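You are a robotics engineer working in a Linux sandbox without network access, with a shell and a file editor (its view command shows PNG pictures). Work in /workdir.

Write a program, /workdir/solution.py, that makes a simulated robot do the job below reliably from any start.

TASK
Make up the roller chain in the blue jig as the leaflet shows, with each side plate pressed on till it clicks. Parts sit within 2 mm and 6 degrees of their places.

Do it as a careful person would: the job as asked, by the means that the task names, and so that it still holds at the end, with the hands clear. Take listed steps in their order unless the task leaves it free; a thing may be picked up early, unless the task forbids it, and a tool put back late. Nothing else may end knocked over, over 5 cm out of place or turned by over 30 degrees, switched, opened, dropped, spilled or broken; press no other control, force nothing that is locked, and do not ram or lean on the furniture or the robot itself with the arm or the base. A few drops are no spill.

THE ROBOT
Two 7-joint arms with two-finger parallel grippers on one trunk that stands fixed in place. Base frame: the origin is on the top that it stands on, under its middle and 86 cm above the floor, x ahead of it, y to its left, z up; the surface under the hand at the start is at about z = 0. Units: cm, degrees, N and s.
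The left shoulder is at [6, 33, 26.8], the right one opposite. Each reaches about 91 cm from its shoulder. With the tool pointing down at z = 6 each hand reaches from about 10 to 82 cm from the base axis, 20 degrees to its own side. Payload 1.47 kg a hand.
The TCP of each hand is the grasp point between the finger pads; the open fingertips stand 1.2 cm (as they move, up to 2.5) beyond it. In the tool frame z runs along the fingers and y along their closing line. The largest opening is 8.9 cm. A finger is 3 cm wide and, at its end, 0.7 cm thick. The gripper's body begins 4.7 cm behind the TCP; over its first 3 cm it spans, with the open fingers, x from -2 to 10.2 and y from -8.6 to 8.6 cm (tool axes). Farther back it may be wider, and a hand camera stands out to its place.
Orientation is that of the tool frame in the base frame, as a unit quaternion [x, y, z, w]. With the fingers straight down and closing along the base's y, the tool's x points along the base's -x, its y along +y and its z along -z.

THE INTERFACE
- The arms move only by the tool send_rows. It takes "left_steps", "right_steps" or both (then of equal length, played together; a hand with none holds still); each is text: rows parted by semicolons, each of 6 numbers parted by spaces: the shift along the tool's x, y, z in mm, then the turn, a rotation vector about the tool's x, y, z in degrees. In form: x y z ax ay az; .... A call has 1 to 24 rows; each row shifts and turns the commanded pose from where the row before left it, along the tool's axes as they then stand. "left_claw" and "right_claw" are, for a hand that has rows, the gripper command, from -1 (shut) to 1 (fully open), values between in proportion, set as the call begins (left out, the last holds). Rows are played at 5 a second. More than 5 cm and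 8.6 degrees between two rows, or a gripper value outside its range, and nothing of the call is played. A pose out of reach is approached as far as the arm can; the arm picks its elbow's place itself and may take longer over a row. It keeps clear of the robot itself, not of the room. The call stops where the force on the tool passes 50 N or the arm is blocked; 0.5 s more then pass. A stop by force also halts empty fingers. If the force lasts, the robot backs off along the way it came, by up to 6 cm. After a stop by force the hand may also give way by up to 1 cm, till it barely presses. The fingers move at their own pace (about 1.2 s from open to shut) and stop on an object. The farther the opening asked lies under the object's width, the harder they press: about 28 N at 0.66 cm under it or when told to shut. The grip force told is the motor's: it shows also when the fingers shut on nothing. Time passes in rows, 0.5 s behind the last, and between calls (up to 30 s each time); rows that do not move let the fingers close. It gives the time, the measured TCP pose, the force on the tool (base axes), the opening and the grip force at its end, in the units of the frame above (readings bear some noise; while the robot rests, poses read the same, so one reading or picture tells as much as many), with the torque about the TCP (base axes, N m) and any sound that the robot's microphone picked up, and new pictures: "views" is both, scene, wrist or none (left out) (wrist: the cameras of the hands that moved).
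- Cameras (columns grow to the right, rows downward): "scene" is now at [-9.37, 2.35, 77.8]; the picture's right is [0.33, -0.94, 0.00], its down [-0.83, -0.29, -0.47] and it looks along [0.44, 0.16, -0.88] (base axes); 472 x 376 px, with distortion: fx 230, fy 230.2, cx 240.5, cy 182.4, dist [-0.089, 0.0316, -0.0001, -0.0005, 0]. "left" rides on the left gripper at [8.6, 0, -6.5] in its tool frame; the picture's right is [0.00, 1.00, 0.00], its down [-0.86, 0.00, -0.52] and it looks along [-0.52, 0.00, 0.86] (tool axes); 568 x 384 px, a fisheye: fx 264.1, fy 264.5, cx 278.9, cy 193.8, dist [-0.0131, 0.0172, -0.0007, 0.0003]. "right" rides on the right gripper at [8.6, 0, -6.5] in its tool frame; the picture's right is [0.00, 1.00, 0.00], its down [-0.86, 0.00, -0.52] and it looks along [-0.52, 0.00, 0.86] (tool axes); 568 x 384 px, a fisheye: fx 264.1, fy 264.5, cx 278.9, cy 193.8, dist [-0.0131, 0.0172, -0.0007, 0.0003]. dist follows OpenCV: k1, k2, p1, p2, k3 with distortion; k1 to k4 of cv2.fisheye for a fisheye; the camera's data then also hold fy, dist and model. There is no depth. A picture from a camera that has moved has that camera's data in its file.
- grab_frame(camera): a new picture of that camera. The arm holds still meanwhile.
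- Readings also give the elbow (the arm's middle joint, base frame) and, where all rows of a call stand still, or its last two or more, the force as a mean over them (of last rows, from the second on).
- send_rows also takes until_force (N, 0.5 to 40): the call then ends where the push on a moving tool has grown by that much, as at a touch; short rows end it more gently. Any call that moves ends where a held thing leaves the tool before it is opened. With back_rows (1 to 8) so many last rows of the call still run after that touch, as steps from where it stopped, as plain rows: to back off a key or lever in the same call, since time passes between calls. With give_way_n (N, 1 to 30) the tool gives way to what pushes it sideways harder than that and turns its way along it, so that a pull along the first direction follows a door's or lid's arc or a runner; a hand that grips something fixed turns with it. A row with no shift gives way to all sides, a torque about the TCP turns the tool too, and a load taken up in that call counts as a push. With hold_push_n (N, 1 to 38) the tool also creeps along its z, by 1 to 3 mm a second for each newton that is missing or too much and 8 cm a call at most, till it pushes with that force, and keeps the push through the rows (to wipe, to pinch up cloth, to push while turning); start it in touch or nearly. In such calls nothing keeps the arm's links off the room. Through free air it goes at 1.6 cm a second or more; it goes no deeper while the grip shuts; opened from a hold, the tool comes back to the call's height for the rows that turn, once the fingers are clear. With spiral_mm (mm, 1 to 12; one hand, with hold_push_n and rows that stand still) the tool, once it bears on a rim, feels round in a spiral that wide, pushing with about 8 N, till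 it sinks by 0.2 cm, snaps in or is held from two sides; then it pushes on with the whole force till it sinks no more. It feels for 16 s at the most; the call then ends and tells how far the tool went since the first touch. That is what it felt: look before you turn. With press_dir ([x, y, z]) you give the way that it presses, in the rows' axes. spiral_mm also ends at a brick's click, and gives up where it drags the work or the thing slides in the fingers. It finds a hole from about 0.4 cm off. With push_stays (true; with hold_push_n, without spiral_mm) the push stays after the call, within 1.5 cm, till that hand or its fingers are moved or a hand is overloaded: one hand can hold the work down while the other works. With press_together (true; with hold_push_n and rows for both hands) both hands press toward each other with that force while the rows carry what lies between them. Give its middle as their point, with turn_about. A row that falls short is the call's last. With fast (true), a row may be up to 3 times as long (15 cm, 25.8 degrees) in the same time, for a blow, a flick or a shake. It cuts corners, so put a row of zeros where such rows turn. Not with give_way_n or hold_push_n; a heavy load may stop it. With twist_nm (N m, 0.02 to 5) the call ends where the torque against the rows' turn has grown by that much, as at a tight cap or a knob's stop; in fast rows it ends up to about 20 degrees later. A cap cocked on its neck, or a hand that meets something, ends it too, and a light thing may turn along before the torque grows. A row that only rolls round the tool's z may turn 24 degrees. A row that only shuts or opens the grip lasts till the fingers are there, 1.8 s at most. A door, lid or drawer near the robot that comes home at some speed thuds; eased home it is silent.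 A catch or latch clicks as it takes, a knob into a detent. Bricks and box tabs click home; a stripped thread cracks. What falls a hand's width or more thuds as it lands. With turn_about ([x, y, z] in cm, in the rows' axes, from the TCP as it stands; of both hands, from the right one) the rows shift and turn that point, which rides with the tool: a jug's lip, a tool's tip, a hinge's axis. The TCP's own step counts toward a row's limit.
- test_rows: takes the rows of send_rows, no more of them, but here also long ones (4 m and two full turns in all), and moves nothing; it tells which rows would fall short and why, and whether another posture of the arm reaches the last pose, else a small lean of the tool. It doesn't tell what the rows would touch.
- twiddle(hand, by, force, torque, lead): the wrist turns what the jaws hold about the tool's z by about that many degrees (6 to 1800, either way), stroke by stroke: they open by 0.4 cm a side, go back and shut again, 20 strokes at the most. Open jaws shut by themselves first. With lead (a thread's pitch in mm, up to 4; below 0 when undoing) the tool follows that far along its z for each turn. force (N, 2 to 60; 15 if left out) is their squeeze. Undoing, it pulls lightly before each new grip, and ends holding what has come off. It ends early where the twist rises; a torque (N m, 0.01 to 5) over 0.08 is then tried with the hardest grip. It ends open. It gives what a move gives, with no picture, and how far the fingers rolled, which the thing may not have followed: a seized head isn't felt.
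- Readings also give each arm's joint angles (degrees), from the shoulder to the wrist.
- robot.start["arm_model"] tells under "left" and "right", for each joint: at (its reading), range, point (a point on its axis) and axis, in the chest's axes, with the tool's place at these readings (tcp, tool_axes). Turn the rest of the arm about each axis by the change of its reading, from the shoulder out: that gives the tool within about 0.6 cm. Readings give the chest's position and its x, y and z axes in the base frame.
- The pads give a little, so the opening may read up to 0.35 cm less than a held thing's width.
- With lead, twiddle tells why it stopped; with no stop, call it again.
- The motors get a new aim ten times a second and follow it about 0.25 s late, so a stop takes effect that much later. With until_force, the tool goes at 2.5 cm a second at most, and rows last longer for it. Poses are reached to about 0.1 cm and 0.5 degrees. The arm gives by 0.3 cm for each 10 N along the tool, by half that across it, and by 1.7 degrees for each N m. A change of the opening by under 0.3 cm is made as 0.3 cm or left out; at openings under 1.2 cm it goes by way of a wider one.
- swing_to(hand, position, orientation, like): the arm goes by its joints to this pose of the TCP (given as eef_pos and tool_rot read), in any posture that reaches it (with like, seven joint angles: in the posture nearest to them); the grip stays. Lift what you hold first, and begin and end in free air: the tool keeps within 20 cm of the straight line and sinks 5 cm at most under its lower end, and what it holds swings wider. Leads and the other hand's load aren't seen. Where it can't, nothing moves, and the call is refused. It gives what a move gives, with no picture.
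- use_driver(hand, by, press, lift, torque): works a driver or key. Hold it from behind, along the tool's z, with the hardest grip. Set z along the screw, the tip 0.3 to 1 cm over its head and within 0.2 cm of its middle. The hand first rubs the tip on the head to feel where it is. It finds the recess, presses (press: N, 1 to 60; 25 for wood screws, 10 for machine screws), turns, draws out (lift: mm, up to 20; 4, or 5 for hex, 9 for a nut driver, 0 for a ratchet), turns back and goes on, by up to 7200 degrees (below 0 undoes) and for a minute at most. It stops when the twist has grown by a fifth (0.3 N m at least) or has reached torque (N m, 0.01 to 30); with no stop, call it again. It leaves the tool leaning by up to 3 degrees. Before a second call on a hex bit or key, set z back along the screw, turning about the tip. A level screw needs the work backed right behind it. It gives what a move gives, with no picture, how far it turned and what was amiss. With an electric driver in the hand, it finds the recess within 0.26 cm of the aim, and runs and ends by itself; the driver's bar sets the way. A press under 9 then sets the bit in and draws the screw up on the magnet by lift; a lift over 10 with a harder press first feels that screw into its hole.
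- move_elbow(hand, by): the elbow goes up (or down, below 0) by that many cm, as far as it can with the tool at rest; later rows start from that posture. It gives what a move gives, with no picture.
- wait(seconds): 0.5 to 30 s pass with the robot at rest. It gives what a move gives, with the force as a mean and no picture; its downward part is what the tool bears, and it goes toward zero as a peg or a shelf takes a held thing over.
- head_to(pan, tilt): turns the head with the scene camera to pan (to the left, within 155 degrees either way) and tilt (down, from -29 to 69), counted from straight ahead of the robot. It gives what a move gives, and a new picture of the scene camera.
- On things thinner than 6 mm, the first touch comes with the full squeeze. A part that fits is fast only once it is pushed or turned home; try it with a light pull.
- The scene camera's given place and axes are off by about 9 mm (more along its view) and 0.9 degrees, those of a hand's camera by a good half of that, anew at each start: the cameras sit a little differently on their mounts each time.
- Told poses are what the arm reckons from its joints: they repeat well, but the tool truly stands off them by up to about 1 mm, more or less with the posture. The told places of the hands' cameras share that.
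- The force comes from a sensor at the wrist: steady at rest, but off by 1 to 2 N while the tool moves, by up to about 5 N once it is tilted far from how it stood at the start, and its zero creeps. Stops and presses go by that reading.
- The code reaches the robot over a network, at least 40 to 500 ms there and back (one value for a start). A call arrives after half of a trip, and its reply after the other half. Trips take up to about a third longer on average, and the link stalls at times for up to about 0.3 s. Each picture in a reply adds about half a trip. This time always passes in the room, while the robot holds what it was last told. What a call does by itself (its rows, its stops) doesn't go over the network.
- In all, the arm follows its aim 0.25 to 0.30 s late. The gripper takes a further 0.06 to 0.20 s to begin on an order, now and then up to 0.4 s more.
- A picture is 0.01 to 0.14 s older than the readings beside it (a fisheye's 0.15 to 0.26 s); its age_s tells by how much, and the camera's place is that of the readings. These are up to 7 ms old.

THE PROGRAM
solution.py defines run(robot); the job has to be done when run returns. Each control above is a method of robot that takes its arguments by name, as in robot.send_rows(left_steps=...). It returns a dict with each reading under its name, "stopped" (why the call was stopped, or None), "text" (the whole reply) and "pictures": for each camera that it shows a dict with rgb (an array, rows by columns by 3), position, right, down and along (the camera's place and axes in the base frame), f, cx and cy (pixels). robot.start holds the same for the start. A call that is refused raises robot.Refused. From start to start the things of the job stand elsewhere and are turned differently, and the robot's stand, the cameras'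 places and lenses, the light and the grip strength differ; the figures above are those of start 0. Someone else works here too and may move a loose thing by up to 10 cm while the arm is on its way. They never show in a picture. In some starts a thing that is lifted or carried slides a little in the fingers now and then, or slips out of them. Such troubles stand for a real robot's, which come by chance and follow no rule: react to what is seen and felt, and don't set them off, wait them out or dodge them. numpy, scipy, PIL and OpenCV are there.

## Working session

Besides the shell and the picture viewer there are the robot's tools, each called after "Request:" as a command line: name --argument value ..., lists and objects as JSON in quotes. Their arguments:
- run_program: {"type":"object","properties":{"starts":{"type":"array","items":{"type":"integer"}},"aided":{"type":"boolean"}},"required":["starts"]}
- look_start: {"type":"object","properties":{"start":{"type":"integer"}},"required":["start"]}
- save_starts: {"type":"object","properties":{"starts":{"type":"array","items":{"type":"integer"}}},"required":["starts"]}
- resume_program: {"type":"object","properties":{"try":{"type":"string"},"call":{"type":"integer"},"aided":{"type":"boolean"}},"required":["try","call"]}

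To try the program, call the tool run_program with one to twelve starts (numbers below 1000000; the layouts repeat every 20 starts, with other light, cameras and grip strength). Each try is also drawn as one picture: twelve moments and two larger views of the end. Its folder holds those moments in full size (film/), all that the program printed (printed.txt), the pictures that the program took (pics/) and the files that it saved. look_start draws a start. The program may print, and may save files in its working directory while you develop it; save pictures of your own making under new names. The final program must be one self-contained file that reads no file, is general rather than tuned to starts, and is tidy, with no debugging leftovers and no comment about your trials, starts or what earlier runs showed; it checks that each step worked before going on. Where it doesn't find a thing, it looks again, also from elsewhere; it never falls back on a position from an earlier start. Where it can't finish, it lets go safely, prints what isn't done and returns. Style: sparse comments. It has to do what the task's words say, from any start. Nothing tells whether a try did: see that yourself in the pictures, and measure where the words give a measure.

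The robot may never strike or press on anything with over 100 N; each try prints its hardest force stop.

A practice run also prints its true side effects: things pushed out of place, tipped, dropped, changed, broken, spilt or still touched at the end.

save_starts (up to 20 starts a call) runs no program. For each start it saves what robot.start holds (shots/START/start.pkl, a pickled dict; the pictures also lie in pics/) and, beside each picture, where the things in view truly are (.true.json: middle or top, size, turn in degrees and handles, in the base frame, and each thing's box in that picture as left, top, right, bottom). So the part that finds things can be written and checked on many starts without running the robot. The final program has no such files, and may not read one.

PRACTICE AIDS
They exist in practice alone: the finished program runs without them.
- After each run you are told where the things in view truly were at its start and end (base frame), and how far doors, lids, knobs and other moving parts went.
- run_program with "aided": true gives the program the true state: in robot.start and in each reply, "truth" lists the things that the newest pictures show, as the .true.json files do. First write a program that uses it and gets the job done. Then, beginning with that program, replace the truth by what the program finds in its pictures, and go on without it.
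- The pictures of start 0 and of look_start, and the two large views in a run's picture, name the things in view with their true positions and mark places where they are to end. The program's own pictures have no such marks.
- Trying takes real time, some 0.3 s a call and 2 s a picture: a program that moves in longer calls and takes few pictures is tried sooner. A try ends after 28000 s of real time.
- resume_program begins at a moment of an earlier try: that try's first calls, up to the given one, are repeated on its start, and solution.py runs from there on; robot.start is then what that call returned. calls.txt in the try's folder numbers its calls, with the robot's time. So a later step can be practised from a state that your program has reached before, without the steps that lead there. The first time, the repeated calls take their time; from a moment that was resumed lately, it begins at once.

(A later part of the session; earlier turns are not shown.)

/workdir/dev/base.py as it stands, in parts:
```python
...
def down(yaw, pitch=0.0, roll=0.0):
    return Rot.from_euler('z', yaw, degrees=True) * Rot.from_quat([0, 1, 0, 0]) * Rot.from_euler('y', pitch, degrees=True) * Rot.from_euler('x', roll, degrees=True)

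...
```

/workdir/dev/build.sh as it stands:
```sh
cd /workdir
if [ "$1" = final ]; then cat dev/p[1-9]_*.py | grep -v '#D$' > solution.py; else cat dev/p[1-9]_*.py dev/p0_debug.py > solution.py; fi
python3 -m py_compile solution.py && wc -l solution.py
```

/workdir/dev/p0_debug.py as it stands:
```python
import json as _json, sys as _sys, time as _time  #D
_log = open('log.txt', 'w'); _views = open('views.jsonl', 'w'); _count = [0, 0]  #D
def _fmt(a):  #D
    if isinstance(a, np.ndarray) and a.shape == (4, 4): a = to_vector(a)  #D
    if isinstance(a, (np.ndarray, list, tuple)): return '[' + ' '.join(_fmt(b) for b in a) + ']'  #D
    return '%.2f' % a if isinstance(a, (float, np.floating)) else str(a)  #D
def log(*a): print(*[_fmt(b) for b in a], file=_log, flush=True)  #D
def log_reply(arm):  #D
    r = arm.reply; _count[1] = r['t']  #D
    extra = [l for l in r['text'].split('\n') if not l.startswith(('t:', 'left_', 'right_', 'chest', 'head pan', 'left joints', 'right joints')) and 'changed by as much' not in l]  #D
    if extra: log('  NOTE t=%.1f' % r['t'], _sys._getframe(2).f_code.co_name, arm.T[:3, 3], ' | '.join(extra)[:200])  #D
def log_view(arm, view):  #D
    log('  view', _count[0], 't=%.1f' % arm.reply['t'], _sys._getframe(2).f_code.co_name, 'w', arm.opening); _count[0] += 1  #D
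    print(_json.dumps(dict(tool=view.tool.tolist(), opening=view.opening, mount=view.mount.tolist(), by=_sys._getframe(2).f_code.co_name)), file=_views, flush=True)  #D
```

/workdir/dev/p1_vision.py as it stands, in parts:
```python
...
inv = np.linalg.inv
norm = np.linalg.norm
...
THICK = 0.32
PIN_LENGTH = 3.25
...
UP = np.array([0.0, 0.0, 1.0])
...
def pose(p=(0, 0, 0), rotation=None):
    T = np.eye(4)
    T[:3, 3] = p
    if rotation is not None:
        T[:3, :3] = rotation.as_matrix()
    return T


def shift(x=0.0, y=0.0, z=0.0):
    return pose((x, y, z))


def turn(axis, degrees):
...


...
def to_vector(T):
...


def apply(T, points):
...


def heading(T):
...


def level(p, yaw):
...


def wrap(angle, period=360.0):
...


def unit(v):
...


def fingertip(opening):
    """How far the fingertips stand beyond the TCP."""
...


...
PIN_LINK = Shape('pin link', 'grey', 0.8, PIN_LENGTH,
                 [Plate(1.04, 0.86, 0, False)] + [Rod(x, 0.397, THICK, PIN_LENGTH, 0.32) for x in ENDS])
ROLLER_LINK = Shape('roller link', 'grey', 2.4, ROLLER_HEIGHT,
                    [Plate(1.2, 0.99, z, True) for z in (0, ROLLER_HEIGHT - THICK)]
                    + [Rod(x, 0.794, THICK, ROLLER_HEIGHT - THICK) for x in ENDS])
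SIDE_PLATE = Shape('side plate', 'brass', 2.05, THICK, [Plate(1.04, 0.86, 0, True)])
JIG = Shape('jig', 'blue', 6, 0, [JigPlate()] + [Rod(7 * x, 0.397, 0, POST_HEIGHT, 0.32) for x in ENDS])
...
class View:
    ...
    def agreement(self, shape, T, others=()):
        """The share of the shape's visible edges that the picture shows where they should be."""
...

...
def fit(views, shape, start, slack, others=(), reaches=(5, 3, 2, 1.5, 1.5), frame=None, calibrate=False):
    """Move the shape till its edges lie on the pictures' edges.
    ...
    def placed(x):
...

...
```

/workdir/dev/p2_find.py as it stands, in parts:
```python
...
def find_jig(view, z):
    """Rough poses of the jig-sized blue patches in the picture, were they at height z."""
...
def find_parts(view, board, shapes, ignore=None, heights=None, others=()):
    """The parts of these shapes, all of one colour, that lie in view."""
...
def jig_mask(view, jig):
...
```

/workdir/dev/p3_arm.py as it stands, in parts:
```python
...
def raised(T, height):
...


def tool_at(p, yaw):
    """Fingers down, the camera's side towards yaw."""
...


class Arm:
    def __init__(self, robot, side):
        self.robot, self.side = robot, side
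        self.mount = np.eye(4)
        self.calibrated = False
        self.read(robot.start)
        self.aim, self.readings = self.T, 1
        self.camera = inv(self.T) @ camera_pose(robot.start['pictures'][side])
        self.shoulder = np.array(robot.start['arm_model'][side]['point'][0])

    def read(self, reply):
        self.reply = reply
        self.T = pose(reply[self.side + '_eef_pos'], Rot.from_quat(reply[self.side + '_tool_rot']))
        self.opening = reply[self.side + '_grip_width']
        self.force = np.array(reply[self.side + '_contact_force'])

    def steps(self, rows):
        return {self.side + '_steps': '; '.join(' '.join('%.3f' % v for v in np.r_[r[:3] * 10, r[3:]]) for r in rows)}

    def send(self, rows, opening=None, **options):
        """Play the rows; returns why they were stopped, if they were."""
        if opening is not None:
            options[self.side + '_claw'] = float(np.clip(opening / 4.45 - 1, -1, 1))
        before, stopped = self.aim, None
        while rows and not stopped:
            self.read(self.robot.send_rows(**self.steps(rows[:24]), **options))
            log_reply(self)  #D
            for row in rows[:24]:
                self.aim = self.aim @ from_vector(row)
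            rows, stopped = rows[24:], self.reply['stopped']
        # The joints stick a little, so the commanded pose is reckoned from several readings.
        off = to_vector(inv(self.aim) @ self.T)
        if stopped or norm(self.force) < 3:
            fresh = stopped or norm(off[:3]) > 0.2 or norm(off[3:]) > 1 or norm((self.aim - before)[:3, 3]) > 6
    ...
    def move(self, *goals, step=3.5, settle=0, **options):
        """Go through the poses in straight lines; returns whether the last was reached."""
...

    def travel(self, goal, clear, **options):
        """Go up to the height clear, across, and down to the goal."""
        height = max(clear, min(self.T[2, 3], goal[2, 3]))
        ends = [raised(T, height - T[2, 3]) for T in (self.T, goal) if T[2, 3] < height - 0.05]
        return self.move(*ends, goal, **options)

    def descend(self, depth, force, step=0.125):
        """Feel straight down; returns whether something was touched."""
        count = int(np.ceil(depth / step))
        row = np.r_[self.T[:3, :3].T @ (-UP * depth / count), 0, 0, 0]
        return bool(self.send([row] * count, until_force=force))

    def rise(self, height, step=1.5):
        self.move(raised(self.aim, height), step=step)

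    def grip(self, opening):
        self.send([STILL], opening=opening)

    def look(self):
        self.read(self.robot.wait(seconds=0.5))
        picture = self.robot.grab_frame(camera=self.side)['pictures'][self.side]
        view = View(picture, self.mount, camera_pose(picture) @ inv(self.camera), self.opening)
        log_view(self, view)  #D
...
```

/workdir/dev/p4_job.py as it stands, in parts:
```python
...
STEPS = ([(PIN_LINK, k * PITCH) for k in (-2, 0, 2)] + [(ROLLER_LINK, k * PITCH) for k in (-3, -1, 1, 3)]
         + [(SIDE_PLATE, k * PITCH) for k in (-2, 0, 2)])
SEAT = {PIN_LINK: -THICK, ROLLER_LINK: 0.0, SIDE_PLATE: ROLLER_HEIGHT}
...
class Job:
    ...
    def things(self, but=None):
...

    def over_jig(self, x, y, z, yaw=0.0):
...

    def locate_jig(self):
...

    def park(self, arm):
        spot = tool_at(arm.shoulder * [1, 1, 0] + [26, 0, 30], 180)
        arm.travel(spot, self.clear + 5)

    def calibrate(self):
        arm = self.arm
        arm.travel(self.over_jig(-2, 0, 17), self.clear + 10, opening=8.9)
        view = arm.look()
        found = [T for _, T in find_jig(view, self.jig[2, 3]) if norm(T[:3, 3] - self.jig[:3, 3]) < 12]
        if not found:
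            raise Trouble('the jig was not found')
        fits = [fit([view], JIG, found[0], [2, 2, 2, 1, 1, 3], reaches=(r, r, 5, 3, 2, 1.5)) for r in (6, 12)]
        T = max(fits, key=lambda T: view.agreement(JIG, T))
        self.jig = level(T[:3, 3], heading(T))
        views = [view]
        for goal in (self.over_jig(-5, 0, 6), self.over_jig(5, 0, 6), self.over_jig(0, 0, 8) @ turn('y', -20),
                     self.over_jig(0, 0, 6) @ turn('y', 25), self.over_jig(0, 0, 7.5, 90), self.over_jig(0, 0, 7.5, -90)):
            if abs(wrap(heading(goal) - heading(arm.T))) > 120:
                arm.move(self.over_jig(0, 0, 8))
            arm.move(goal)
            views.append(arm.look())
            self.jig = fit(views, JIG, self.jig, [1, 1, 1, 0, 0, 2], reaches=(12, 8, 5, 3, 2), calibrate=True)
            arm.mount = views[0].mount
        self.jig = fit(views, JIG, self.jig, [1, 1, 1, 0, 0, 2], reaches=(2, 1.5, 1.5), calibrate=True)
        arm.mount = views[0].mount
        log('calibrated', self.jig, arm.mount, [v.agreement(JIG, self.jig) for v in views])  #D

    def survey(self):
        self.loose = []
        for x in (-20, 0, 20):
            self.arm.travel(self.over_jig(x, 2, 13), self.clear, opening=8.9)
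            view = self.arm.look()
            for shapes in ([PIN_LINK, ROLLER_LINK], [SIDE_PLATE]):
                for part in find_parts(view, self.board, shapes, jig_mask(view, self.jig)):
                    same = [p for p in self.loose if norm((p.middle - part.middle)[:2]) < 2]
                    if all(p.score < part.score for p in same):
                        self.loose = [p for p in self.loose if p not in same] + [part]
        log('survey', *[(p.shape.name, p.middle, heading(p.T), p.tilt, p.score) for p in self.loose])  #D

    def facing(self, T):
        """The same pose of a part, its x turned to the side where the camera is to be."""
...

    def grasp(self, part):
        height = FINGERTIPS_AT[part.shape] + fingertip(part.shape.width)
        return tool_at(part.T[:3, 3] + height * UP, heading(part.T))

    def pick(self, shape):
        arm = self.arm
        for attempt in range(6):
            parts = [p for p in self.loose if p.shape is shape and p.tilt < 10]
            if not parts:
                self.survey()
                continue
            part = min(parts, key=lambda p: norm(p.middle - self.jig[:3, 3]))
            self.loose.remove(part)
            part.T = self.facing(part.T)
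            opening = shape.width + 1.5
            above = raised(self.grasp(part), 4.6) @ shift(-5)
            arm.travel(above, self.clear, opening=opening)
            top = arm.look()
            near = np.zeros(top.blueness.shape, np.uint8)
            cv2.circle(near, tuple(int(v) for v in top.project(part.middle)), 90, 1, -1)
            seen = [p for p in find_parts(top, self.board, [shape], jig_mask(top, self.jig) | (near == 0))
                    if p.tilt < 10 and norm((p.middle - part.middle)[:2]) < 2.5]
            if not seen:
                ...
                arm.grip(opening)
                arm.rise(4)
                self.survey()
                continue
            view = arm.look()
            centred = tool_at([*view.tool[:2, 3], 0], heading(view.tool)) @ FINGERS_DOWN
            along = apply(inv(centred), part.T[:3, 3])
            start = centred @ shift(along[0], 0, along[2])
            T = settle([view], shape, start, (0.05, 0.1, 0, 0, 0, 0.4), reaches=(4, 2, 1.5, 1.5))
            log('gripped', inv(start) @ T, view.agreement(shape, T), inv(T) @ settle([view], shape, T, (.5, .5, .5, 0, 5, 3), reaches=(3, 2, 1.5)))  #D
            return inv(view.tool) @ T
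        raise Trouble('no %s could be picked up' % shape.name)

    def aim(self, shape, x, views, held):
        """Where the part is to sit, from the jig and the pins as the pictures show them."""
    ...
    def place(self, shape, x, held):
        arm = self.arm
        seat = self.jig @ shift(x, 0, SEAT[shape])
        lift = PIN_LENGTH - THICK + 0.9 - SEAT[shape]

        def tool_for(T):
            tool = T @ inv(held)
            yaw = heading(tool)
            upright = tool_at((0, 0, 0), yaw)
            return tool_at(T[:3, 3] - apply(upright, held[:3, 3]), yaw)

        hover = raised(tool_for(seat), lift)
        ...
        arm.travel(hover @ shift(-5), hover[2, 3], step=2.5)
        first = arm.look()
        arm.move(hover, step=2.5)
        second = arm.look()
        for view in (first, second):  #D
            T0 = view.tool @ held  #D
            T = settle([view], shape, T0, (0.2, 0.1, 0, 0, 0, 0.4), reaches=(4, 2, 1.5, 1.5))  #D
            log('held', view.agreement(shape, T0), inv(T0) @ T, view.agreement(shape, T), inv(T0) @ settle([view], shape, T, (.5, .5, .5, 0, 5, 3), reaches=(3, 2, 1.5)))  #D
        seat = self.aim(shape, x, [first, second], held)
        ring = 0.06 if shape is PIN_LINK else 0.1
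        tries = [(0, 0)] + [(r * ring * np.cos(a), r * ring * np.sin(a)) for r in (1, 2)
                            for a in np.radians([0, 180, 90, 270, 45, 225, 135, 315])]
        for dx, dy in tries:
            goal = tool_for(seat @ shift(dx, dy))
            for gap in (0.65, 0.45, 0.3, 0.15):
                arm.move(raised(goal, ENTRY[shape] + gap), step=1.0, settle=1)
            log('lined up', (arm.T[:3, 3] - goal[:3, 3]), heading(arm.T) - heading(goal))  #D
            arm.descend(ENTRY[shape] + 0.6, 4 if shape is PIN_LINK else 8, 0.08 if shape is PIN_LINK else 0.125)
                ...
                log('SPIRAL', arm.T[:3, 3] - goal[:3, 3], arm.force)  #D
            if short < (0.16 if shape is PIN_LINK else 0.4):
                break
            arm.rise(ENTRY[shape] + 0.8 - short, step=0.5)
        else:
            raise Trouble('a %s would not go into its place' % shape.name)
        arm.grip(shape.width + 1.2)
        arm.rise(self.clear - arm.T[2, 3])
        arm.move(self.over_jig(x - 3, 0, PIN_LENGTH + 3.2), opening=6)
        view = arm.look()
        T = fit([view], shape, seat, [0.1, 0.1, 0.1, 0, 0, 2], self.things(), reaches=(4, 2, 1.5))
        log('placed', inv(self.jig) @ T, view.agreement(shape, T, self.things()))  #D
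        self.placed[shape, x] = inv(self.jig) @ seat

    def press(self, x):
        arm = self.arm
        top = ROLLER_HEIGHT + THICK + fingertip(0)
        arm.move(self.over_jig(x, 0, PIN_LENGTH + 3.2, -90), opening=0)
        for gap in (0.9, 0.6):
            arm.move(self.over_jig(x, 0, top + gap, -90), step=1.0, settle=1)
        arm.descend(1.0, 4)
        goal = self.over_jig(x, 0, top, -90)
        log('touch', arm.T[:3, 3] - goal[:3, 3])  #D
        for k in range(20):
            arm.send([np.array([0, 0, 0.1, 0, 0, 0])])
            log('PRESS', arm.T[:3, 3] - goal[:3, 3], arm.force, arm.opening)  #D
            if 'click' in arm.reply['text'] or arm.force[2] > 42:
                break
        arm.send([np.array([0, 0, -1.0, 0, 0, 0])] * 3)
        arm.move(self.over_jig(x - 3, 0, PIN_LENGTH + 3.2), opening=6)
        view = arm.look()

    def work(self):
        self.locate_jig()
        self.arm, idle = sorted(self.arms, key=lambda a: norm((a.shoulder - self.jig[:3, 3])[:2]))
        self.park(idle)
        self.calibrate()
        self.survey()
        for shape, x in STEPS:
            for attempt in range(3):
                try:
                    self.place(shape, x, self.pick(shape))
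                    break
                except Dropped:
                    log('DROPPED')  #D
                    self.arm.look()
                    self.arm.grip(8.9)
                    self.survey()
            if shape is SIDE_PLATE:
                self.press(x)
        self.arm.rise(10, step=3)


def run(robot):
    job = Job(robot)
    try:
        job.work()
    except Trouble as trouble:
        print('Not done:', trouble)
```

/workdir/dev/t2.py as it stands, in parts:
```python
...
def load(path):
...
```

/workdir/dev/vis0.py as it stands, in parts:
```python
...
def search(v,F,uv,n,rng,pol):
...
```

Request:
run_program --starts '[0]'

```text
start 0: the program ran to its end; ended at 544 s after 389 calls; force stops 0; side effects: none; picture: runs/007_start0/film.png
truly, at the start (base frame, cm): pin link middle [35.8, 41.0, 4.9], turned -86.0 degrees; pin link middle [28.8, 42.2, 4.9], turned -96.0 degrees; pin link middle [21.8, 41.0, 4.9], turned -87.0 degrees; roller link middle [38.3, 1.0, 4.4], turned -93.0 degrees; roller link middle [32.3, -1.0, 4.4], turned -85.0 degrees; roller link middle [26.3, 1.0, 4.4], turned -88.0 degrees; roller link middle [20.3, -1.0, 4.4], turned -95.0 degrees; side plate middle [20.8, 29.5, 4.2], turned -90.0 degrees; side plate middle [20.8, 21.0, 4.2], turned -90.0 degrees; side plate middle [20.8, 12.5, 4.2], turned -90.0 degrees; nut middle [53.4, 41.8, 37.6], turned 102.0 degrees; bottom second sixteen-drawer parts cabinet drawer middle [56.3, 49.9, 38.9], slid to 0.0 (shut 0.0, open 12.5); bottom left sixteen-drawer parts cabinet drawer middle [56.3, 59.6, 38.9], slid to 0.0 (shut 0.0, open 12.5); bottom third sixteen-drawer parts cabinet drawer middle [56.3, 40.2, 38.9], slid to 0.0 (shut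 0.0, open 12.5); wing nut middle [53.4, 32.0, 38.1], turned 102.0 degrees; bottom right sixteen-drawer parts cabinet drawer middle [56.3, 30.5, 38.9], slid to 0.0 (shut 0.0, open 12.5)
truly, at the end (base frame, cm): pin link middle [31.4, 15.9, 6.1], turned -91.0 degrees; pin link middle [31.4, 20.9, 6.1], turned -89.0 degrees; pin link middle [31.4, 26.0, 6.1], turned -90.0 degrees; roller link middle [31.4, 18.4, 5.9], turned -88.0 degrees; roller link middle [31.4, 23.5, 5.9], turned -91.0 degrees; roller link middle [31.4, 13.4, 5.9], turned -90.0 degrees; roller link middle [31.4, 28.6, 5.9], turned -90.0 degrees; side plate middle [20.8, 29.5, 4.2], turned -90.0 degrees; side plate middle [31.4, 15.9, 7.2], turned -91.0 degrees; side plate middle [20.8, 12.5, 4.2], turned -90.0 degrees; chain jig middle [31.4, 21.0, 4.8], turned -90.0 degrees; chain parts board middle [29.3, 21.0, 2.0], turned -90.0 degrees; plywood sample middle [25.0, 61.0, 0.6], turned 90.0 degrees; corded drill middle [34.1, -50.1, 3.1], turned 180.0 degrees; nail middle [51.0, -25.0, 8.1], slid to 0.0 (shut 0.0, open 3.6); burred steel strip middle [36.0, -25.0, 0.3], turned 86.0 degrees
truly, parts that move: bottom second sixteen-drawer parts cabinet drawer slides from 0 (shut) to 125 (open) mm: 0 at the start, 0 to 0 on the way, 0 at the end; bottom left sixteen-drawer parts cabinet drawer slides from 0 (shut) to 125 (open) mm: 0 at the start, 0 to 0 on the way, 0 at the end; bottom third sixteen-drawer parts cabinet drawer slides from 0 (shut) to 125 (open) mm: 0 at the start, 0 to 0 on the way, 0 at the end; bottom right sixteen-drawer parts cabinet drawer slides from 0 (shut) to 125 (open) mm: 0 at the start, 0 to 0 on the way, 0 at the end; nail slides from 0 (shut) to 36 (open)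 mm: 0 at the start, 0 to 0 on the way, 0 at the end; drill chuck turns from 0 (shut) to 360 (open) degrees: 0 at the start, 0 to 0 on the way, 0 at the end
Not done: no side plate could be picked up
```

```bash
cd /workdir; grep -E "NOTE|INSERT|SPIRAL|PRESS|touch|gone|DROP|calib" $(ls -d runs/* | tail -1)/log.txt | cut -c1-260 | head -90
```

```text
  view 0 t=7.5 calibrate w 8.89
  view 1 t=10.7 calibrate w 8.89
  view 2 t=13.6 calibrate w 8.89
  view 3 t=16.6 calibrate w 8.89
  view 4 t=20.3 calibrate w 8.89
  view 5 t=25.2 calibrate w 8.89
  view 6 t=33.2 calibrate w 8.89
calibrated [31.28 21.01 4.75 0.00 0.00 89.97] [0.22 -0.11 -0.25 -0.50 0.04 -0.02] [0.98 0.96 0.93 0.94 0.96 0.94 0.83]
INSERT pin link 0 0 [0.04 0.01 0.00] [-0.10 -0.20 0.30]
INSERT pin link 0 0 [0.04 -0.04 0.31] [0.20 0.20 -0.10]
  NOTE t=130.6 place [31.27 20.94 7.70] the left tool went since the first touch: [-0.11, 0.04, -0.32] | stopped in row 2 (left hand): it sank and bears again, or is held from two sides; the commanded pose is now the measured one
SPIRAL [-0.04 -0.03 -0.04] [0.40 -0.10 0.40]
INSERT pin link 0 0 [0.01 0.00 -0.03] [-0.50 0.00 0.10]
INSERT roller link 0 0 [0.01 -0.04 -0.07] [-0.20 0.40 0.10]
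INSERT roller link 0 0 [0.02 -0.04 -0.06] [-0.30 -0.10 -0.10]
INSERT roller link 0 0 [0.05 -0.02 -0.05] [-0.30 0.50 0.10]
INSERT roller link 0 0 [0.03 -0.04 -0.05] [-0.10 -0.50 0.20]
INSERT side plate 0 0 [0.06 -0.01 0.20] [-0.80 -0.10 0.40]
touch [0.06 0.00 0.21]
PRESS [0.07 -0.01 0.20] [-1.00 0.30 2.60] 0.00
PRESS [0.05 -0.01 0.19] [0.20 -0.10 3.90] 0.00
PRESS [0.08 -0.05 0.18] [-2.10 1.20 7.70] 0.00
PRESS [0.08 -0.05 0.18] [-3.30 0.60 10.10] 0.00
PRESS [0.08 -0.07 0.17] [-2.50 2.30 12.20] 0.00
PRESS [0.09 -0.09 0.16] [-4.60 2.20 15.60] 0.00
PRESS [0.09 -0.10 0.15] [-4.10 4.00 18.00] 0.00
PRESS [0.09 -0.12 0.15] [-4.10 3.40 17.90] 0.00
PRESS [0.11 -0.12 0.15] [-5.80 1.80 20.30] 0.00
PRESS [0.11 -0.12 0.13] [-5.20 3.30 22.30] 0.00
  NOTE t=389.6 press [31.40 15.87 9.76] heard: snap
PRESS [0.10 -0.12 0.06] [-7.60 3.60 24.30] 0.00
PRESS [0.10 -0.13 0.06] [-8.00 3.80 26.00] 0.00
PRESS [0.11 -0.14 0.06] [-9.00 4.80 28.90] 0.00
PRESS [0.12 -0.15 0.05] [-9.80 5.70 31.80] 0.00
PRESS [0.12 -0.16 0.05] [-9.00 7.40 34.20] 0.00
PRESS [0.12 -0.16 0.05] [-9.90 8.30 37.00] 0.00
PRESS [0.13 -0.17 0.05] [-10.80 9.00 39.90] 0.00
PRESS [0.16 -0.17 0.03] [-11.80 10.00 42.70] 0.00
  NOTE t=412.1 move [20.93 29.49 8.00] left hand out of reach, approached as far as the arm can: row 6 (row 6: joint 2, 4 at its end (1 is at the shoulder); short by 0.5 cm and 0.0 degrees)
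  NOTE t=434.6 move [21.06 29.41 7.99] left hand out of reach, approached as far as the arm can: row 6 (row 6: joint 2, 4 at its end (1 is at the shoulder); short by 0.5 cm and 0.0 degrees)
  NOTE t=458.4 move [21.02 29.44 7.99] left hand out of reach, approached as far as the arm can: row 6 (row 6: joint 2, 4 at its end (1 is at the shoulder); short by 0.5 cm and 0.0 degrees)
  NOTE t=482.6 move [21.02 29.43 8.02] left hand out of reach, approached as far as the arm can: row 6 (row 6: joint 2, 4 at its end (1 is at the shoulder); short by 0.5 cm and 0.0 degrees)
  NOTE t=506.6 move [20.96 29.47 7.99] left hand out of reach, approached as far as the arm can: row 6 (row 6: joint 2, 4 at its end (1 is at the shoulder); short by 0.5 cm and 0.0 degrees)
  NOTE t=530.9 move [20.96 29.45 8.01] left hand out of reach, approached as far as the arm can: row 6 (row 6: joint 2, 4 at its end (1 is at the shoulder); short by 0.5 cm and 0.0 degrees)
```

```bash
cd /workdir; cat > dev/ik.py <<'E'
import sys; sys.path.insert(0,'dev')
from t2 import *
from scipy.optimize import least_squares
d=pickle.load(open('shots/0/start.pkl','rb'))
def fk(side,q):
    m=d['arm_model'][side]; T=np.eye(4); pts=[]
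    for a,q0,p,ax in zip(q,m['at'],m['point'],m['axis']):
        pts.append(apply(T,np.array(p))+[0,0,26.8])
        T=T@pose(p)@pose(rotation=Rot.from_rotvec(np.array(ax)*(a-q0),degrees=True))@pose(-np.array(p))
    return shift(z=26.8)@T@pose(m['tcp'],Rot.from_matrix(np.array(m['tool_axes']).T)),pts
def ik(side,G,q3,q):
    rg=np.array(d['arm_model'][side]['range'])
    f=lambda x:np.r_[to_vector(inv(G)@fk(side,x)[0])*[1,1,1,.3,.3,.3],(x[2]-q3)*.1]
    r=least_squares(f,np.clip(q,rg[:,0]+1,rg[:,1]-1),bounds=(rg[:,0],rg[:,1])); return r.x,norm(r.fun[:6])
if __name__=='__main__':
  for side,p,q in [('left',(20.8,29.5,6.35),[-27,-30,8,160,6,50,67]),('left',(20.8,34.5,6.35),[-27,-30,8,160,6,50,67]),('right',(20.8,34.5,6.35),[70,50,5,40,0,80,-20])]:
    G=level(p,90)@turn('x',180); print(side,p)
    for q3 in (-60,-30,0,30,60,90,120):
        x,e=ik(side,G,q3,q); print('  ',x.round(0),round(e,2),'elbow',fk(side,x)[1][3].round(0),'wrist',fk(side,x)[1][5].round(0))
E
python3 dev/ik.py; ls runs/007_start0/film; python3 -c "
import cv2; i=cv2.imread('runs/007_start0/film.png'); print(i.shape); cv2.imwrite('pics/m.png',cv2.resize(i,None,fx=.7,fy=.7,interpolation=cv2.INTER_AREA))"
```

```text
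left (20.8, 29.5, 6.35)
   [ 55. -87. -65. 181. -63.  89. 145.] 1.15 elbow [-7. 59. 31.] wrist [18. 35. 32.]
   [ 37. -56. -36. 181. -34.  60. 126.] 2.2 elbow [-10.  48.  47.] wrist [18. 33. 32.]
   [ 13. -47.  -0. 181.  -0.  53. 103.] 2.65 elbow [-11.  37.  51.] wrist [18. 30. 32.]
   [-10. -56.  36. 181.  34.  60.  80.] 2.2 elbow [-15.  26.  47.] wrist [17. 28. 32.]
   [-28. -87.  65. 181.  63.  89.  61.] 1.15 elbow [-17.  15.  31.] wrist [16. 26. 32.]
   [ -33. -116.   81.  181.   78.  117.   55.] 0.78 elbow [-14.  14.  15.] wrist [16. 25. 31.]
   [ -29. -116.   87.  181.   83.  116.   58.] 1.83 elbow [-15.  15.  14.] wrist [16. 24. 30.]
left (20.8, 34.5, 6.35)
   [ 36. -89. -66. 181. -64.  92. 127.] 1.28 elbow [-15.  54.  29.] wrist [17. 39. 32.]
   [ 18. -56. -36. 181. -34.  62. 108.] 2.36 elbow [-14.  43.  47.] wrist [18. 37. 32.]
   [ -6. -47.  -0. 181.  -0.  54.  84.] 2.82 elbow [-12.  31.  50.] wrist [18. 34. 33.]
   [-30. -56.  36. 181.  34.  62.  61.] 2.36 elbow [-12.  19.  47.] wrist [18. 32. 32.]
   [-48. -89.  66. 181.  64.  92.  41.] 1.28 elbow [-10.   8.  29.] wrist [18. 29. 32.]
   [ -52. -116.   80.  181.   78.  117.   36.] 0.92 elbow [-6.  9. 15.] wrist [18. 28. 31.]
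   [ -48. -116.   87.  181.   82.  117.   39.] 1.9 elbow [-8. 10. 14.] wrist [18. 28. 30.]
right (20.8, 34.5, 6.35)
   [104.  71. -60.  56.  57.  78. -33.] 0.0 elbow [ 3. -4. 34.] wrist [17. 28. 31.]
   [ 93.  60. -30.  58.  28.  68. -24.] 0.0 elbow [ 7. -5. 38.] wrist [18. 28. 31.]
   [ 78.  56.   0.  59.  -0.  65. -12.] 0.0 elbow [12. -6. 39.] wrist [19. 27. 31.]
   [ 62.  60.  30.  58. -28.  68.  -1.] 0.0 elbow [17. -7. 38.] wrist [21. 27. 31.]
   [ 51.  71.  60.  56. -57.  78.   8.] 0.0 elbow [20. -8. 34.] wrist [22. 27. 31.]
   [ 47.  86.  90.  55. -86.  93.  12.] 0.0 elbow [22. -8. 29.] wrist [22. 27. 31.]
   [  51.  101.  120.   56. -117.  108.   10.] 0.0 elbow [21. -7. 24.] wrist [22. 27. 31.]
00_0s.png
01_25s.png
02_48s.png
03_77s.png
04_100s.png
05_138s.png
06_173s.png
07_217s.png
08_273s.png
09_357s.png
10_444s.png
11_544s.png
(1000, 1280, 3)
```

View /workdir/pics/m.png

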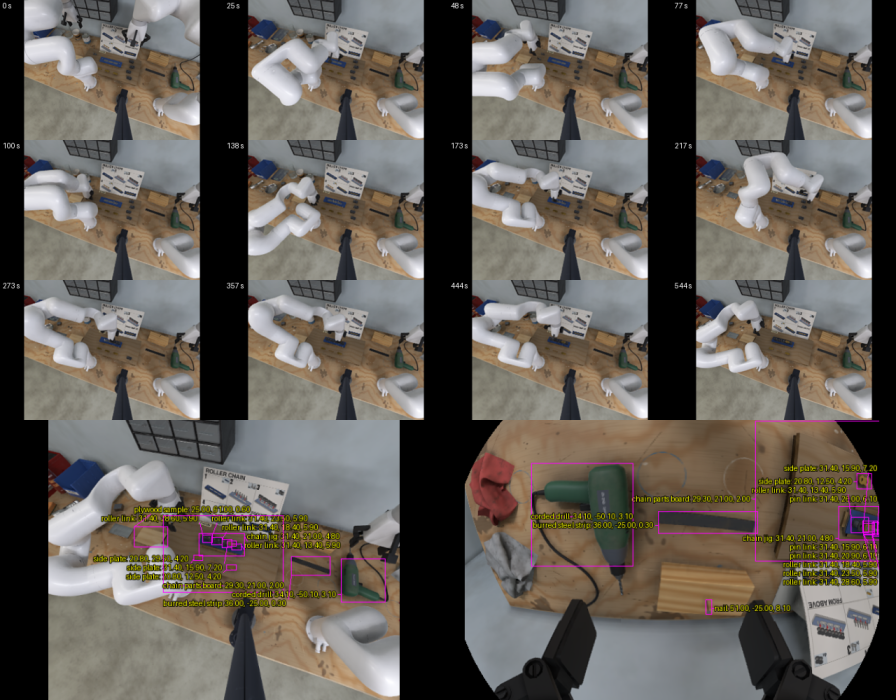

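```bash
cd /workdir; python3 - <<'E'
s=open('dev/p3_arm.py').read()
s=s.replace('''        self.force = np.array(reply[self.side + '_contact_force'])
''','''        self.force = np.array(reply[self.side + '_contact_force'])
        self.joints = reply[self.side + '_joint angles']
        self.clicks += any(word in str(reply.get('heard')) for word in ('snap', 'click'))

    def radius(self, p):
        return norm((p - self.shoulder)[:2])

    def twist(self, p, yaw):
        """About how far the last joint stands from its middle with the hand at p, heading yaw."""
        return wrap(yaw - np.degrees(np.arctan2(p[1] - self.shoulder[1], p[0] - self.shoulder[0])))

    def margin(self, p):
        """How far p lies inside the ring that the hand reaches with its fingers down."""
        return min(self.radius(p) - 17.0, 72.0 - self.radius(p))

    def within_reach(self, T, margin=7.0):
        out = (T[:3, 3] - self.shoulder) * [1, 1, 0]
        return pose(unit(out) * np.clip(norm(out), 17.0 + margin, 72.0 - margin) - out) @ T
''')
s=s.replace("        self.calibrated = False\n","        self.calibrated = False\n        self.clicks = 0\n")
a=s.index("    def travel("); b=s.index("    def descend(")
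s=s[:a]+'''    def travel(self, goal, clear, **options):
        """Go up to the height clear, across, and down to the goal, never twisting past the wrist's stop."""
        self.lift_elbow()
        height = max(clear, min(self.T[2, 3], goal[2, 3]))
        start, end = (raised(T, max(0.0, height - T[2, 3])) for T in (self.aim, goal))
        way = [start] if height > self.aim[2, 3] + 0.05 else []
        twists = [self.twist(T[:3, 3], heading(T)) for T in (start, end)]
        if norm((end - start)[:2, 3]) > 10 or abs(twists[1] - twists[0]) > 90:
            middle = self.within_reach(pose((start + end)[:3, 3] / 2), min(7.0, self.margin(end[:3, 3]) + 3))[:3, 3]
            way.append(tool_at(middle, np.mean(twists) - self.twist(middle, 0)))
        if height > goal[2, 3] + 0.05:
            way.append(end)
        return self.move(*way, goal, **options)

    def lift_elbow(self):
        if abs(self.joints[2]) > 30 and self.margin(self.T[:3, 3]) > 3:
            self.read(self.robot.move_elbow(hand=self.side, by=25))
            log_reply(self)  #D
            log('ELBOW', self.joints)  #D
            self.aim, self.readings = self.T, 1

'''+s[b:]
open('dev/p3_arm.py','w').write(s)

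s=open('dev/p0_debug.py').read()
s=s.replace("'w', arm.opening)","arm.side, 'w', arm.opening, 'q', *[int(q) for q in arm.joints])")
open('dev/p0_debug.py','w').write(s)

s=open('dev/p4_job.py').read()
a=s.index("    def park("); b=s.index("    def grasp(")
s=s[:a]+'''    def park(self, arm):
        outwards = np.sign(arm.shoulder[1])
        spot = arm.shoulder * [1, 1, 0] + [24, outwards * (22 if arm is self.arms[0] else 0), 26]
        arm.travel(tool_at(spot, heading(arm.T) if abs(arm.twist(spot, heading(arm.T))) < 150 else 0), self.clear + 5)

    def lengthwise(self, *points):
        """0 or 180: the hand's heading along the jig that twists the wrist least at these points."""
        points = points or [self.jig[:3, 3]]
        return min((0, 180), key=lambda yaw: max(abs(self.arm.twist(p, heading(self.jig) + yaw)) for p in points))

    def use(self, arm):
        if arm is self.arm:
            return
        self.park(self.arms[arm is self.arms[0]])
        self.arm = arm
        if not arm.calibrated:
            self.calibrate()

    def calibrate(self):
        """Find how the hand's camera sits on its mount, from views of the jig all round."""
        arm, yaw = self.arm, self.lengthwise()
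        arm.travel(arm.within_reach(self.over_jig(0, 0, 17, yaw) @ shift(-2)), self.clear + 5, opening=8.9)
        view = arm.look()
        found = [T for _, T in find_jig(view, self.jig[2, 3]) if norm(T[:3, 3] - self.jig[:3, 3]) < 12]
        others = self.things()[1:]
        fits = [fit([view], JIG, T, [2, 2, 2, 1, 1, 3], others, reaches=(r, r, 5, 3, 2, 1.5))
                for r in (6, 12) for T in found + [self.jig]]
        T = max(fits, key=lambda T: view.agreement(JIG, T, others))
        self.jig = level(T[:3, 3], heading(T))
        middle = arm.within_reach(self.over_jig(0, 0, 7, yaw), 9)
        turns = sorted((-180, -90, 90, 180), key=lambda t: abs(arm.twist(middle[:3, 3], heading(middle)) + t))[:2]
        views = [view]
        for goal in [middle @ shift(-4, 0, 0.5), middle @ shift(4, 0, 0.5), raised(middle, 1) @ turn('y', -18),
                     middle @ turn('y', 22)] + [raised(middle, 1) @ turn('z', -t) for t in turns]:
            arm.travel(goal, self.clear)
            views.append(arm.look())
            self.jig = fit(views, JIG, self.jig, [1, 1, 1, 0, 0, 2], others, reaches=(12, 8, 5, 3, 2), calibrate=True)
            arm.mount = views[0].mount
        self.jig = fit(views, JIG, self.jig, [1, 1, 1, 0, 0, 2], others, reaches=(2, 1.5, 1.5), calibrate=True)
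        arm.mount, arm.calibrated = views[0].mount, True
        log('CALIBRATED', self.jig, arm.mount, [v.agreement(JIG, self.jig, others) for v in views])  #D

    def survey(self):
        arm, yaw = self.arm, self.lengthwise()
        self.loose = []
        for x in sorted((-21, 0, 21), key=lambda x: x * np.sign(self.jig[1, 3] - arm.T[1, 3])):
            arm.travel(arm.within_reach(self.over_jig(x, 2, 13, yaw)), self.clear, opening=8.9)
            view = arm.look()
            for shapes in ([PIN_LINK, ROLLER_LINK], [SIDE_PLATE]):
                for part in find_parts(view, self.board, shapes, jig_mask(view, self.jig)):
                    same = [p for p in self.loose if norm((p.middle - part.middle)[:2]) < 2]
                    if all(p.score < part.score for p in same):
                        self.loose = [p for p in self.loose if p not in same] + [part]
        log('SURVEY', *[(p.shape.name[0], p.middle[:2].round(1).tolist().__str__(), int(heading(p.T)), int(p.tilt), p.score) for p in self.loose])  #D

    def facing(self, T, yaw):
        """The same pose of a part, its x turned towards yaw unless that twists the wrist too far."""
        def cost(T):
            return abs(wrap(heading(T) - yaw)) + 1000 * (abs(self.arm.twist(T[:3, 3], heading(T))) > 140)
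        return min((T, T @ turn('z', 180)), key=cost)

    def ease(self, arm, part, x):
        """How well this arm reaches both the part and its place."""
        margin = min(arm.margin(part.middle), arm.margin(apply(self.jig, np.array([x, 0, 0]))))
        return min(margin, 3.0) + 0.3 * (arm is self.arm) + 0.001 * margin

'''+s[b:]
s=s.replace('''    def pick(self, shape):
        arm = self.arm
''','''    def pick(self, shape, x):
''')
s=s.replace('''            part = min(parts, key=lambda p: norm(p.middle - self.jig[:3, 3]))
            self.loose.remove(part)
            part.T = self.facing(part.T)
''','''            slot = apply(self.jig, np.array([x, 0, 0]))
            arm, part = max(((a, p) for a in self.arms for p in parts),
                            key=lambda c: self.ease(*c, x) - 0.002 * norm(c[1].middle - slot))
            self.use(arm)
            self.loose.remove(part)
            yaw = heading(self.jig) + self.lengthwise(slot, part.middle)
            part.T = self.facing(part.T, yaw)
''')
s=s.replace("            part.T = self.facing(part.T)\n","            part.T = self.facing(part.T, heading(arm.T))\n")
s=s.replace("        seat = self.jig @ shift(x, 0, SEAT[shape])\n","        seat = self.facing(self.jig @ shift(x, 0, SEAT[shape]), heading(arm.T))\n")
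s=s.replace("        seat = self.aim(shape, x, [first, second], held)\n","        seat = self.facing(self.aim(shape, x, [first, second], held), heading(arm.T))\n")
s=s.replace("reaches=(4, 2, 1.5, 1.5))\n        log('jig'","reaches=(7, 4, 2, 1.5, 1.5))\n        log('jig'")
s=s.replace("arm.move(self.over_jig(x - 3, 0, PIN_LENGTH + 3.2), opening=6)\n        view = arm.look()\n        T =","arm.move(arm.aim @ shift(-3), opening=6)\n        view = arm.look()\n        T =")
s=s.replace("self.placed[shape, x] = inv(self.jig) @ seat","local = inv(self.jig) @ seat\n        self.placed[shape, x] = level(local[:3, 3], wrap(heading(local), 180))")
a=s.index("    def press("); b=s.index("def run(")
s=s[:a]+'''    def press(self, x):
        """Press a side plate home with the shut fingertips, between its two pins."""
        arm = self.arm
        top = apply(self.jig @ self.placed[SIDE_PLATE, x], UP * (THICK + fingertip(0)))
        yaw = min((heading(self.jig) + t for t in (-90, 90)), key=lambda yaw: abs(arm.twist(top, yaw)))
        goal = tool_at(top, yaw)
        arm.travel(raised(goal, 1.5), self.clear, opening=0)
        for gap in (1.0, 0.8, 0.6):
            arm.move(raised(goal, gap), step=1.0)
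        arm.descend(1.0, 4)
        log('touch', arm.T[:3, 3] - goal[:3, 3])  #D
        before = arm.clicks
        for _ in range(20):
            push = np.r_[arm.force[:2] * 0.012, -0.12]
            arm.send([np.r_[arm.T[:3, :3].T @ push, 0, 0, 0]])
            if arm.clicks > before or arm.force[2] > 43:
                break
        log('PRESS', arm.T[:3, 3] - goal[:3, 3], arm.force, arm.clicks - before)  #D
        arm.move(goal, step=0.4)
        arm.rise(2.5)

    def work(self):
        self.locate_jig()
        self.use(min(self.arms, key=lambda a: a.radius(self.jig[:3, 3])))
        self.survey()
        for shape, x in STEPS:
            for attempt in range(3):
                try:
                    self.place(shape, x, self.pick(shape, x))
                    break
                except Dropped:
                    log('DROPPED')  #D
                    self.arm.look()
                    self.arm.grip(8.9)
                    self.survey()
            if shape is SIDE_PLATE:
                self.press(x)
        self.arm.travel(self.arm.within_reach(self.over_jig(0, 0, 12, self.lengthwise())), self.clear, opening=8.9)
        self.arm.look()


'''+s[b:]
open('dev/p4_job.py','w').write(s)
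E
sh dev/build.sh
cat > dev/sum.py <<'E'
import sys,glob,re
n=int(sys.argv[1]); pat=sys.argv[2] if len(sys.argv)>2 else 'NOTE|ELBOW|PRESS|gone|DROP|CALIB|SURVEY'
for r in sorted(glob.glob('/workdir/runs/*'))[-n:]:
    print('==',r[14:]); L=open(r+'/log.txt').read().split('\n')
    for l in L:
        if re.search(pat,l) and 'went since the first' not in l and 'heard: snap' not in l: print(l[:230])
    print('  tries',''.join('S' if l.startswith('SPIRAL') else l.split()[1][0] for l in L if l.startswith(('INSERT','SPIRAL'))),'q3 max',max(abs(int(l.split()[-5])) for l in L if l.startswith('  view')),'q7 max',max(abs(int(l.split()[-1])) for l in L if l.startswith('  view')))
E
```

```text
984 solution.py
```

Request:
run_program --starts '[8,2,1]'

```text
start 8: the program ran to its end; ended at 483 s after 356 calls; force stops 0; side effects: chain rollers3 is still touched; picture: runs/008_start8/film.png
truly, at the start (base frame, cm): pin link middle [35.8, 46.0, 4.9], turned -86.0 degrees; pin link middle [28.8, 47.2, 4.9], turned -96.0 degrees; pin link middle [21.8, 46.0, 4.9], turned -87.0 degrees; roller link middle [38.3, 6.0, 4.4], turned -93.0 degrees; roller link middle [32.3, 4.0, 4.4], turned -85.0 degrees; roller link middle [26.3, 6.0, 4.4], turned -88.0 degrees; roller link middle [20.3, 4.0, 4.4], turned -95.0 degrees; side plate middle [20.8, 34.5, 4.2], turned -90.0 degrees; side plate middle [20.8, 26.0, 4.2], turned -90.0 degrees; side plate middle [20.8, 17.5, 4.2], turned -90.0 degrees; bottom second sixteen-drawer parts cabinet drawer middle [56.3, 54.9, 38.9], slid to 0.0 (shut 0.0, open 12.5); bottom third sixteen-drawer parts cabinet drawer middle [56.3, 45.2, 38.9], slid to 0.0 (shut 0.0, open 12.5); wing nut middle [53.4, 37.0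, 38.1], turned 102.0 degrees; bottom left sixteen-drawer parts cabinet drawer middle [56.3, 64.6, 38.9], slid to 0.0 (shut 0.0, open 12.5); bottom right sixteen-drawer parts cabinet drawer middle [56.3, 35.5, 38.9], slid to 0.0 (shut 0.0, open 12.5); paint can lid middle [53.0, 65.0, 9.8], turned -90.0 degrees
truly, at the end (base frame, cm): pin link middle [31.3, 20.9, 6.1], turned -88.0 degrees; pin link middle [31.3, 26.0, 6.1], turned -89.0 degrees; pin link middle [31.5, 31.0, 6.4], turned -79.0 degrees; roller link middle [31.3, 23.4, 5.9], turned -91.0 degrees; roller link middle [31.5, 28.5, 6.2], turned -102.0 degrees; roller link middle [31.3, 18.3, 5.9], turned -90.0 degrees; roller link middle [31.2, 33.3, 9.5], turned -91.0 degrees; side plate middle [20.8, 34.5, 4.2], turned -90.0 degrees; side plate middle [20.8, 26.0, 4.2], turned -90.0 degrees; side plate middle [20.8, 17.5, 4.2], turned -90.0 degrees; chain jig middle [31.3, 25.9, 4.8], turned -90.0 degrees; chain parts board middle [29.3, 26.0, 2.0], turned -90.0 degrees; chain leaflet middle [53.0, 23.0, 13.0], turned -90.0 degrees; corded drill middle [34.1, -45.1, 3.1], turned 180.0 degrees; drill trigger middle [32.0, -43.4, 2.3], slid to -0.0 (shut 0.0, open 0.8); drill chuck middle [45.6, -38.5, 3.1], turned to 0.0 degrees (shut 0.0, open 360.0)
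truly, parts that move: bottom second sixteen-drawer parts cabinet drawer slides from 0 (shut) to 125 (open) mm: 0 at the start, 0 to 0 on the way, 0 at the end; bottom third sixteen-drawer parts cabinet drawer slides from 0 (shut) to 125 (open) mm: 0 at the start, 0 to 0 on the way, 0 at the end; bottom left sixteen-drawer parts cabinet drawer slides from 0 (shut) to 125 (open) mm: 0 at the start, 0 to 0 on the way, 0 at the end; bottom right sixteen-drawer parts cabinet drawer slides from 0 (shut) to 125 (open) mm: 0 at the start, 0 to 0 on the way, 0 at the end; drill trigger slides from 0 (shut) to 8 (open) mm: -0 at the start, -0 to -0 on the way, -0 at the end; drill chuck turns from 0 (shut) to 360 (open) degrees: 0 at the start, 0 to 0 on the way, 0 at the end
Not done: a roller link would not go into its place

start 2: the program ran to its end; ended at 600 s after 413 calls; force stops 0; side effects: none; picture: runs/008_start2/film.png
truly, at the start (base frame, cm): pin link middle [40.8, 41.0, 4.9], turned -86.0 degrees; pin link middle [33.8, 42.2, 4.9], turned -96.0 degrees; pin link middle [26.8, 41.0, 4.9], turned -87.0 degrees; roller link middle [43.3, 1.0, 4.4], turned -93.0 degrees; roller link middle [37.3, -1.0, 4.4], turned -85.0 degrees; roller link middle [31.3, 1.0, 4.4], turned -88.0 degrees; roller link middle [25.3, -1.0, 4.4], turned -95.0 degrees; side plate middle [25.8, 29.5, 4.2], turned -90.0 degrees; side plate middle [25.8, 21.0, 4.2], turned -90.0 degrees; side plate middle [25.8, 12.5, 4.2], turned -90.0 degrees; bottom second sixteen-drawer parts cabinet drawer middle [61.3, 49.9, 38.9], slid to 0.0 (shut 0.0, open 12.5); bottom left sixteen-drawer parts cabinet drawer middle [61.3, 59.6, 38.9], slid to 0.0 (shut 0.0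, open 12.5); bottom third sixteen-drawer parts cabinet drawer middle [61.3, 40.2, 38.9], slid to 0.0 (shut 0.0, open 12.5); wing nut middle [58.4, 32.1, 38.1], turned 102.0 degrees; chain jig middle [36.3, 21.0, 4.8], turned -90.0 degrees; chain leaflet middle [58.0, 18.0, 13.0], turned -90.0 degrees
truly, at the end (base frame, cm): pin link middle [36.3, 15.9, 6.1], turned -90.0 degrees; pin link middle [36.4, 21.0, 6.1], turned -92.0 degrees; pin link middle [36.4, 26.0, 6.1], turned -91.0 degrees; roller link middle [36.3, 18.5, 5.9], turned -90.0 degrees; roller link middle [36.4, 23.5, 5.9], turned -88.0 degrees; roller link middle [36.3, 13.4, 5.9], turned -91.0 degrees; roller link middle [36.3, 28.6, 5.9], turned -89.0 degrees; side plate middle [36.4, 26.0, 7.2], turned -91.0 degrees; side plate middle [36.4, 21.0, 7.2], turned -92.0 degrees; side plate middle [36.3, 15.9, 7.2], turned -90.0 degrees; chain jig middle [36.3, 21.0, 4.8], turned -90.0 degrees; chain parts board middle [34.3, 21.0, 2.0], turned -90.0 degrees; chain leaflet middle [58.0, 18.0, 13.0], turned -90.0 degrees; plywood sample middle [30.0, 61.0, 0.6], turned 90.0 degrees; wing nut middle [58.4, 32.1, 38.1], turned 102.0 degrees; paint can lid middle [58.0, 60.0, 9.8], turned -90.0 degrees
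truly, parts that move: bottom second sixteen-drawer parts cabinet drawer slides from 0 (shut) to 125 (open) mm: 0 at the start, 0 to 0 on the way, 0 at the end; bottom left sixteen-drawer parts cabinet drawer slides from 0 (shut) to 125 (open) mm: 0 at the start, 0 to 0 on the way, 0 at the end; bottom third sixteen-drawer parts cabinet drawer slides from 0 (shut) to 125 (open) mm: 0 at the start, 0 to 0 on the way, 0 at the end; drill trigger slides from 0 (shut) to 8 (open) mm: -0 at the start, -0 to -0 on the way, -0 at the end; bottom right sixteen-drawer parts cabinet drawer slides from 0 (shut) to 125 (open) mm: 0 at the start, 0 to 0 on the way, 0 at the end; nail slides from 0 (shut) to 36 (open) mm: 0 at the start, 0 to 0 on the way, 0 at the end; drill chuck turns from 0 (shut) to 360 (open) degrees: 0 at the start, 0 to 0 on the way, 0 at the end

start 1: the program ran to its end; ended at 605 s after 421 calls; force stops 0; side effects: none; picture: runs/008_start1/film.png
truly, at the start (base frame, cm): pin link middle [40.8, 41.0, 4.9], turned -86.0 degrees; pin link middle [33.8, 42.2, 4.9], turned -96.0 degrees; pin link middle [26.8, 41.0, 4.9], turned -87.0 degrees; roller link middle [43.3, 1.0, 4.4], turned -93.0 degrees; roller link middle [37.3, -1.0, 4.4], turned -85.0 degrees; roller link middle [31.3, 1.0, 4.4], turned -88.0 degrees; roller link middle [25.3, -1.0, 4.4], turned -95.0 degrees; side plate middle [25.8, 29.5, 4.2], turned -90.0 degrees; side plate middle [25.8, 21.0, 4.2], turned -90.0 degrees; side plate middle [25.8, 12.5, 4.2], turned -90.0 degrees; bottom second sixteen-drawer parts cabinet drawer middle [61.3, 49.9, 38.9], slid to 0.0 (shut 0.0, open 12.5); bottom third sixteen-drawer parts cabinet drawer middle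 [61.3, 40.2, 38.9], slid to 0.0 (shut 0.0, open 12.5); wing nut middle [58.4, 32.0, 38.1], turned 102.0 degrees; paint can lid middle [58.0, 60.0, 9.8], turned -90.0 degrees; bottom right sixteen-drawer parts cabinet drawer middle [61.3, 30.5, 38.9], slid to 0.0 (shut 0.0, open 12.5); chain leaflet middle [58.0, 18.0, 13.0], turned -90.0 degrees
truly, at the end (base frame, cm): pin link middle [36.4, 15.8, 6.1], turned -91.0 degrees; pin link middle [36.4, 20.9, 6.1], turned -92.0 degrees; pin link middle [36.4, 25.9, 6.1], turned -91.0 degrees; roller link middle [36.4, 18.4, 5.9], turned -89.0 degrees; roller link middle [36.4, 23.4, 5.9], turned -89.0 degrees; roller link middle [36.3, 13.3, 5.9], turned -91.0 degrees; roller link middle [36.4, 28.5, 5.9], turned -89.0 degrees; side plate middle [36.4, 25.9, 7.2], turned -91.0 degrees; side plate middle [36.4, 20.9, 7.2], turned -92.0 degrees; side plate middle [36.4, 15.8, 7.2], turned -91.0 degrees; chain jig middle [36.3, 20.9, 4.8], turned -90.0 degrees; chain parts board middle [34.3, 21.0, 2.0], turned -90.0 degrees; chain leaflet middle [58.0, 18.0, 13.0], turned -90.0 degrees; corded drill middle [39.1, -50.1, 3.1], turned 180.0 degrees; burred steel strip middle [41.0, -25.0, 0.3], turned 86.0 degrees; drill trigger middle [37.0, -48.4, 2.3], slid to -0.0 (shut 0.0, open 0.8)
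truly, parts that move: bottom second sixteen-drawer parts cabinet drawer slides from 0 (shut) to 125 (open) mm: 0 at the start, 0 to 0 on the way, 0 at the end; bottom third sixteen-drawer parts cabinet drawer slides from 0 (shut) to 125 (open) mm: 0 at the start, 0 to 0 on the way, 0 at the end; bottom right sixteen-drawer parts cabinet drawer slides from 0 (shut) to 125 (open) mm: 0 at the start, 0 to 0 on the way, 0 at the end; drill trigger slides from 0 (shut) to 8 (open) mm: -0 at the start, -0 to -0 on the way, -0 at the end; nail slides from 0 (shut) to 36 (open) mm: 0 at the start, 0 to 0 on the way, 0 at the end; drill chuck turns from 0 (shut) to 360 (open) degrees: 0 at the start, 0 to 0 on the way, 0 at the end
```

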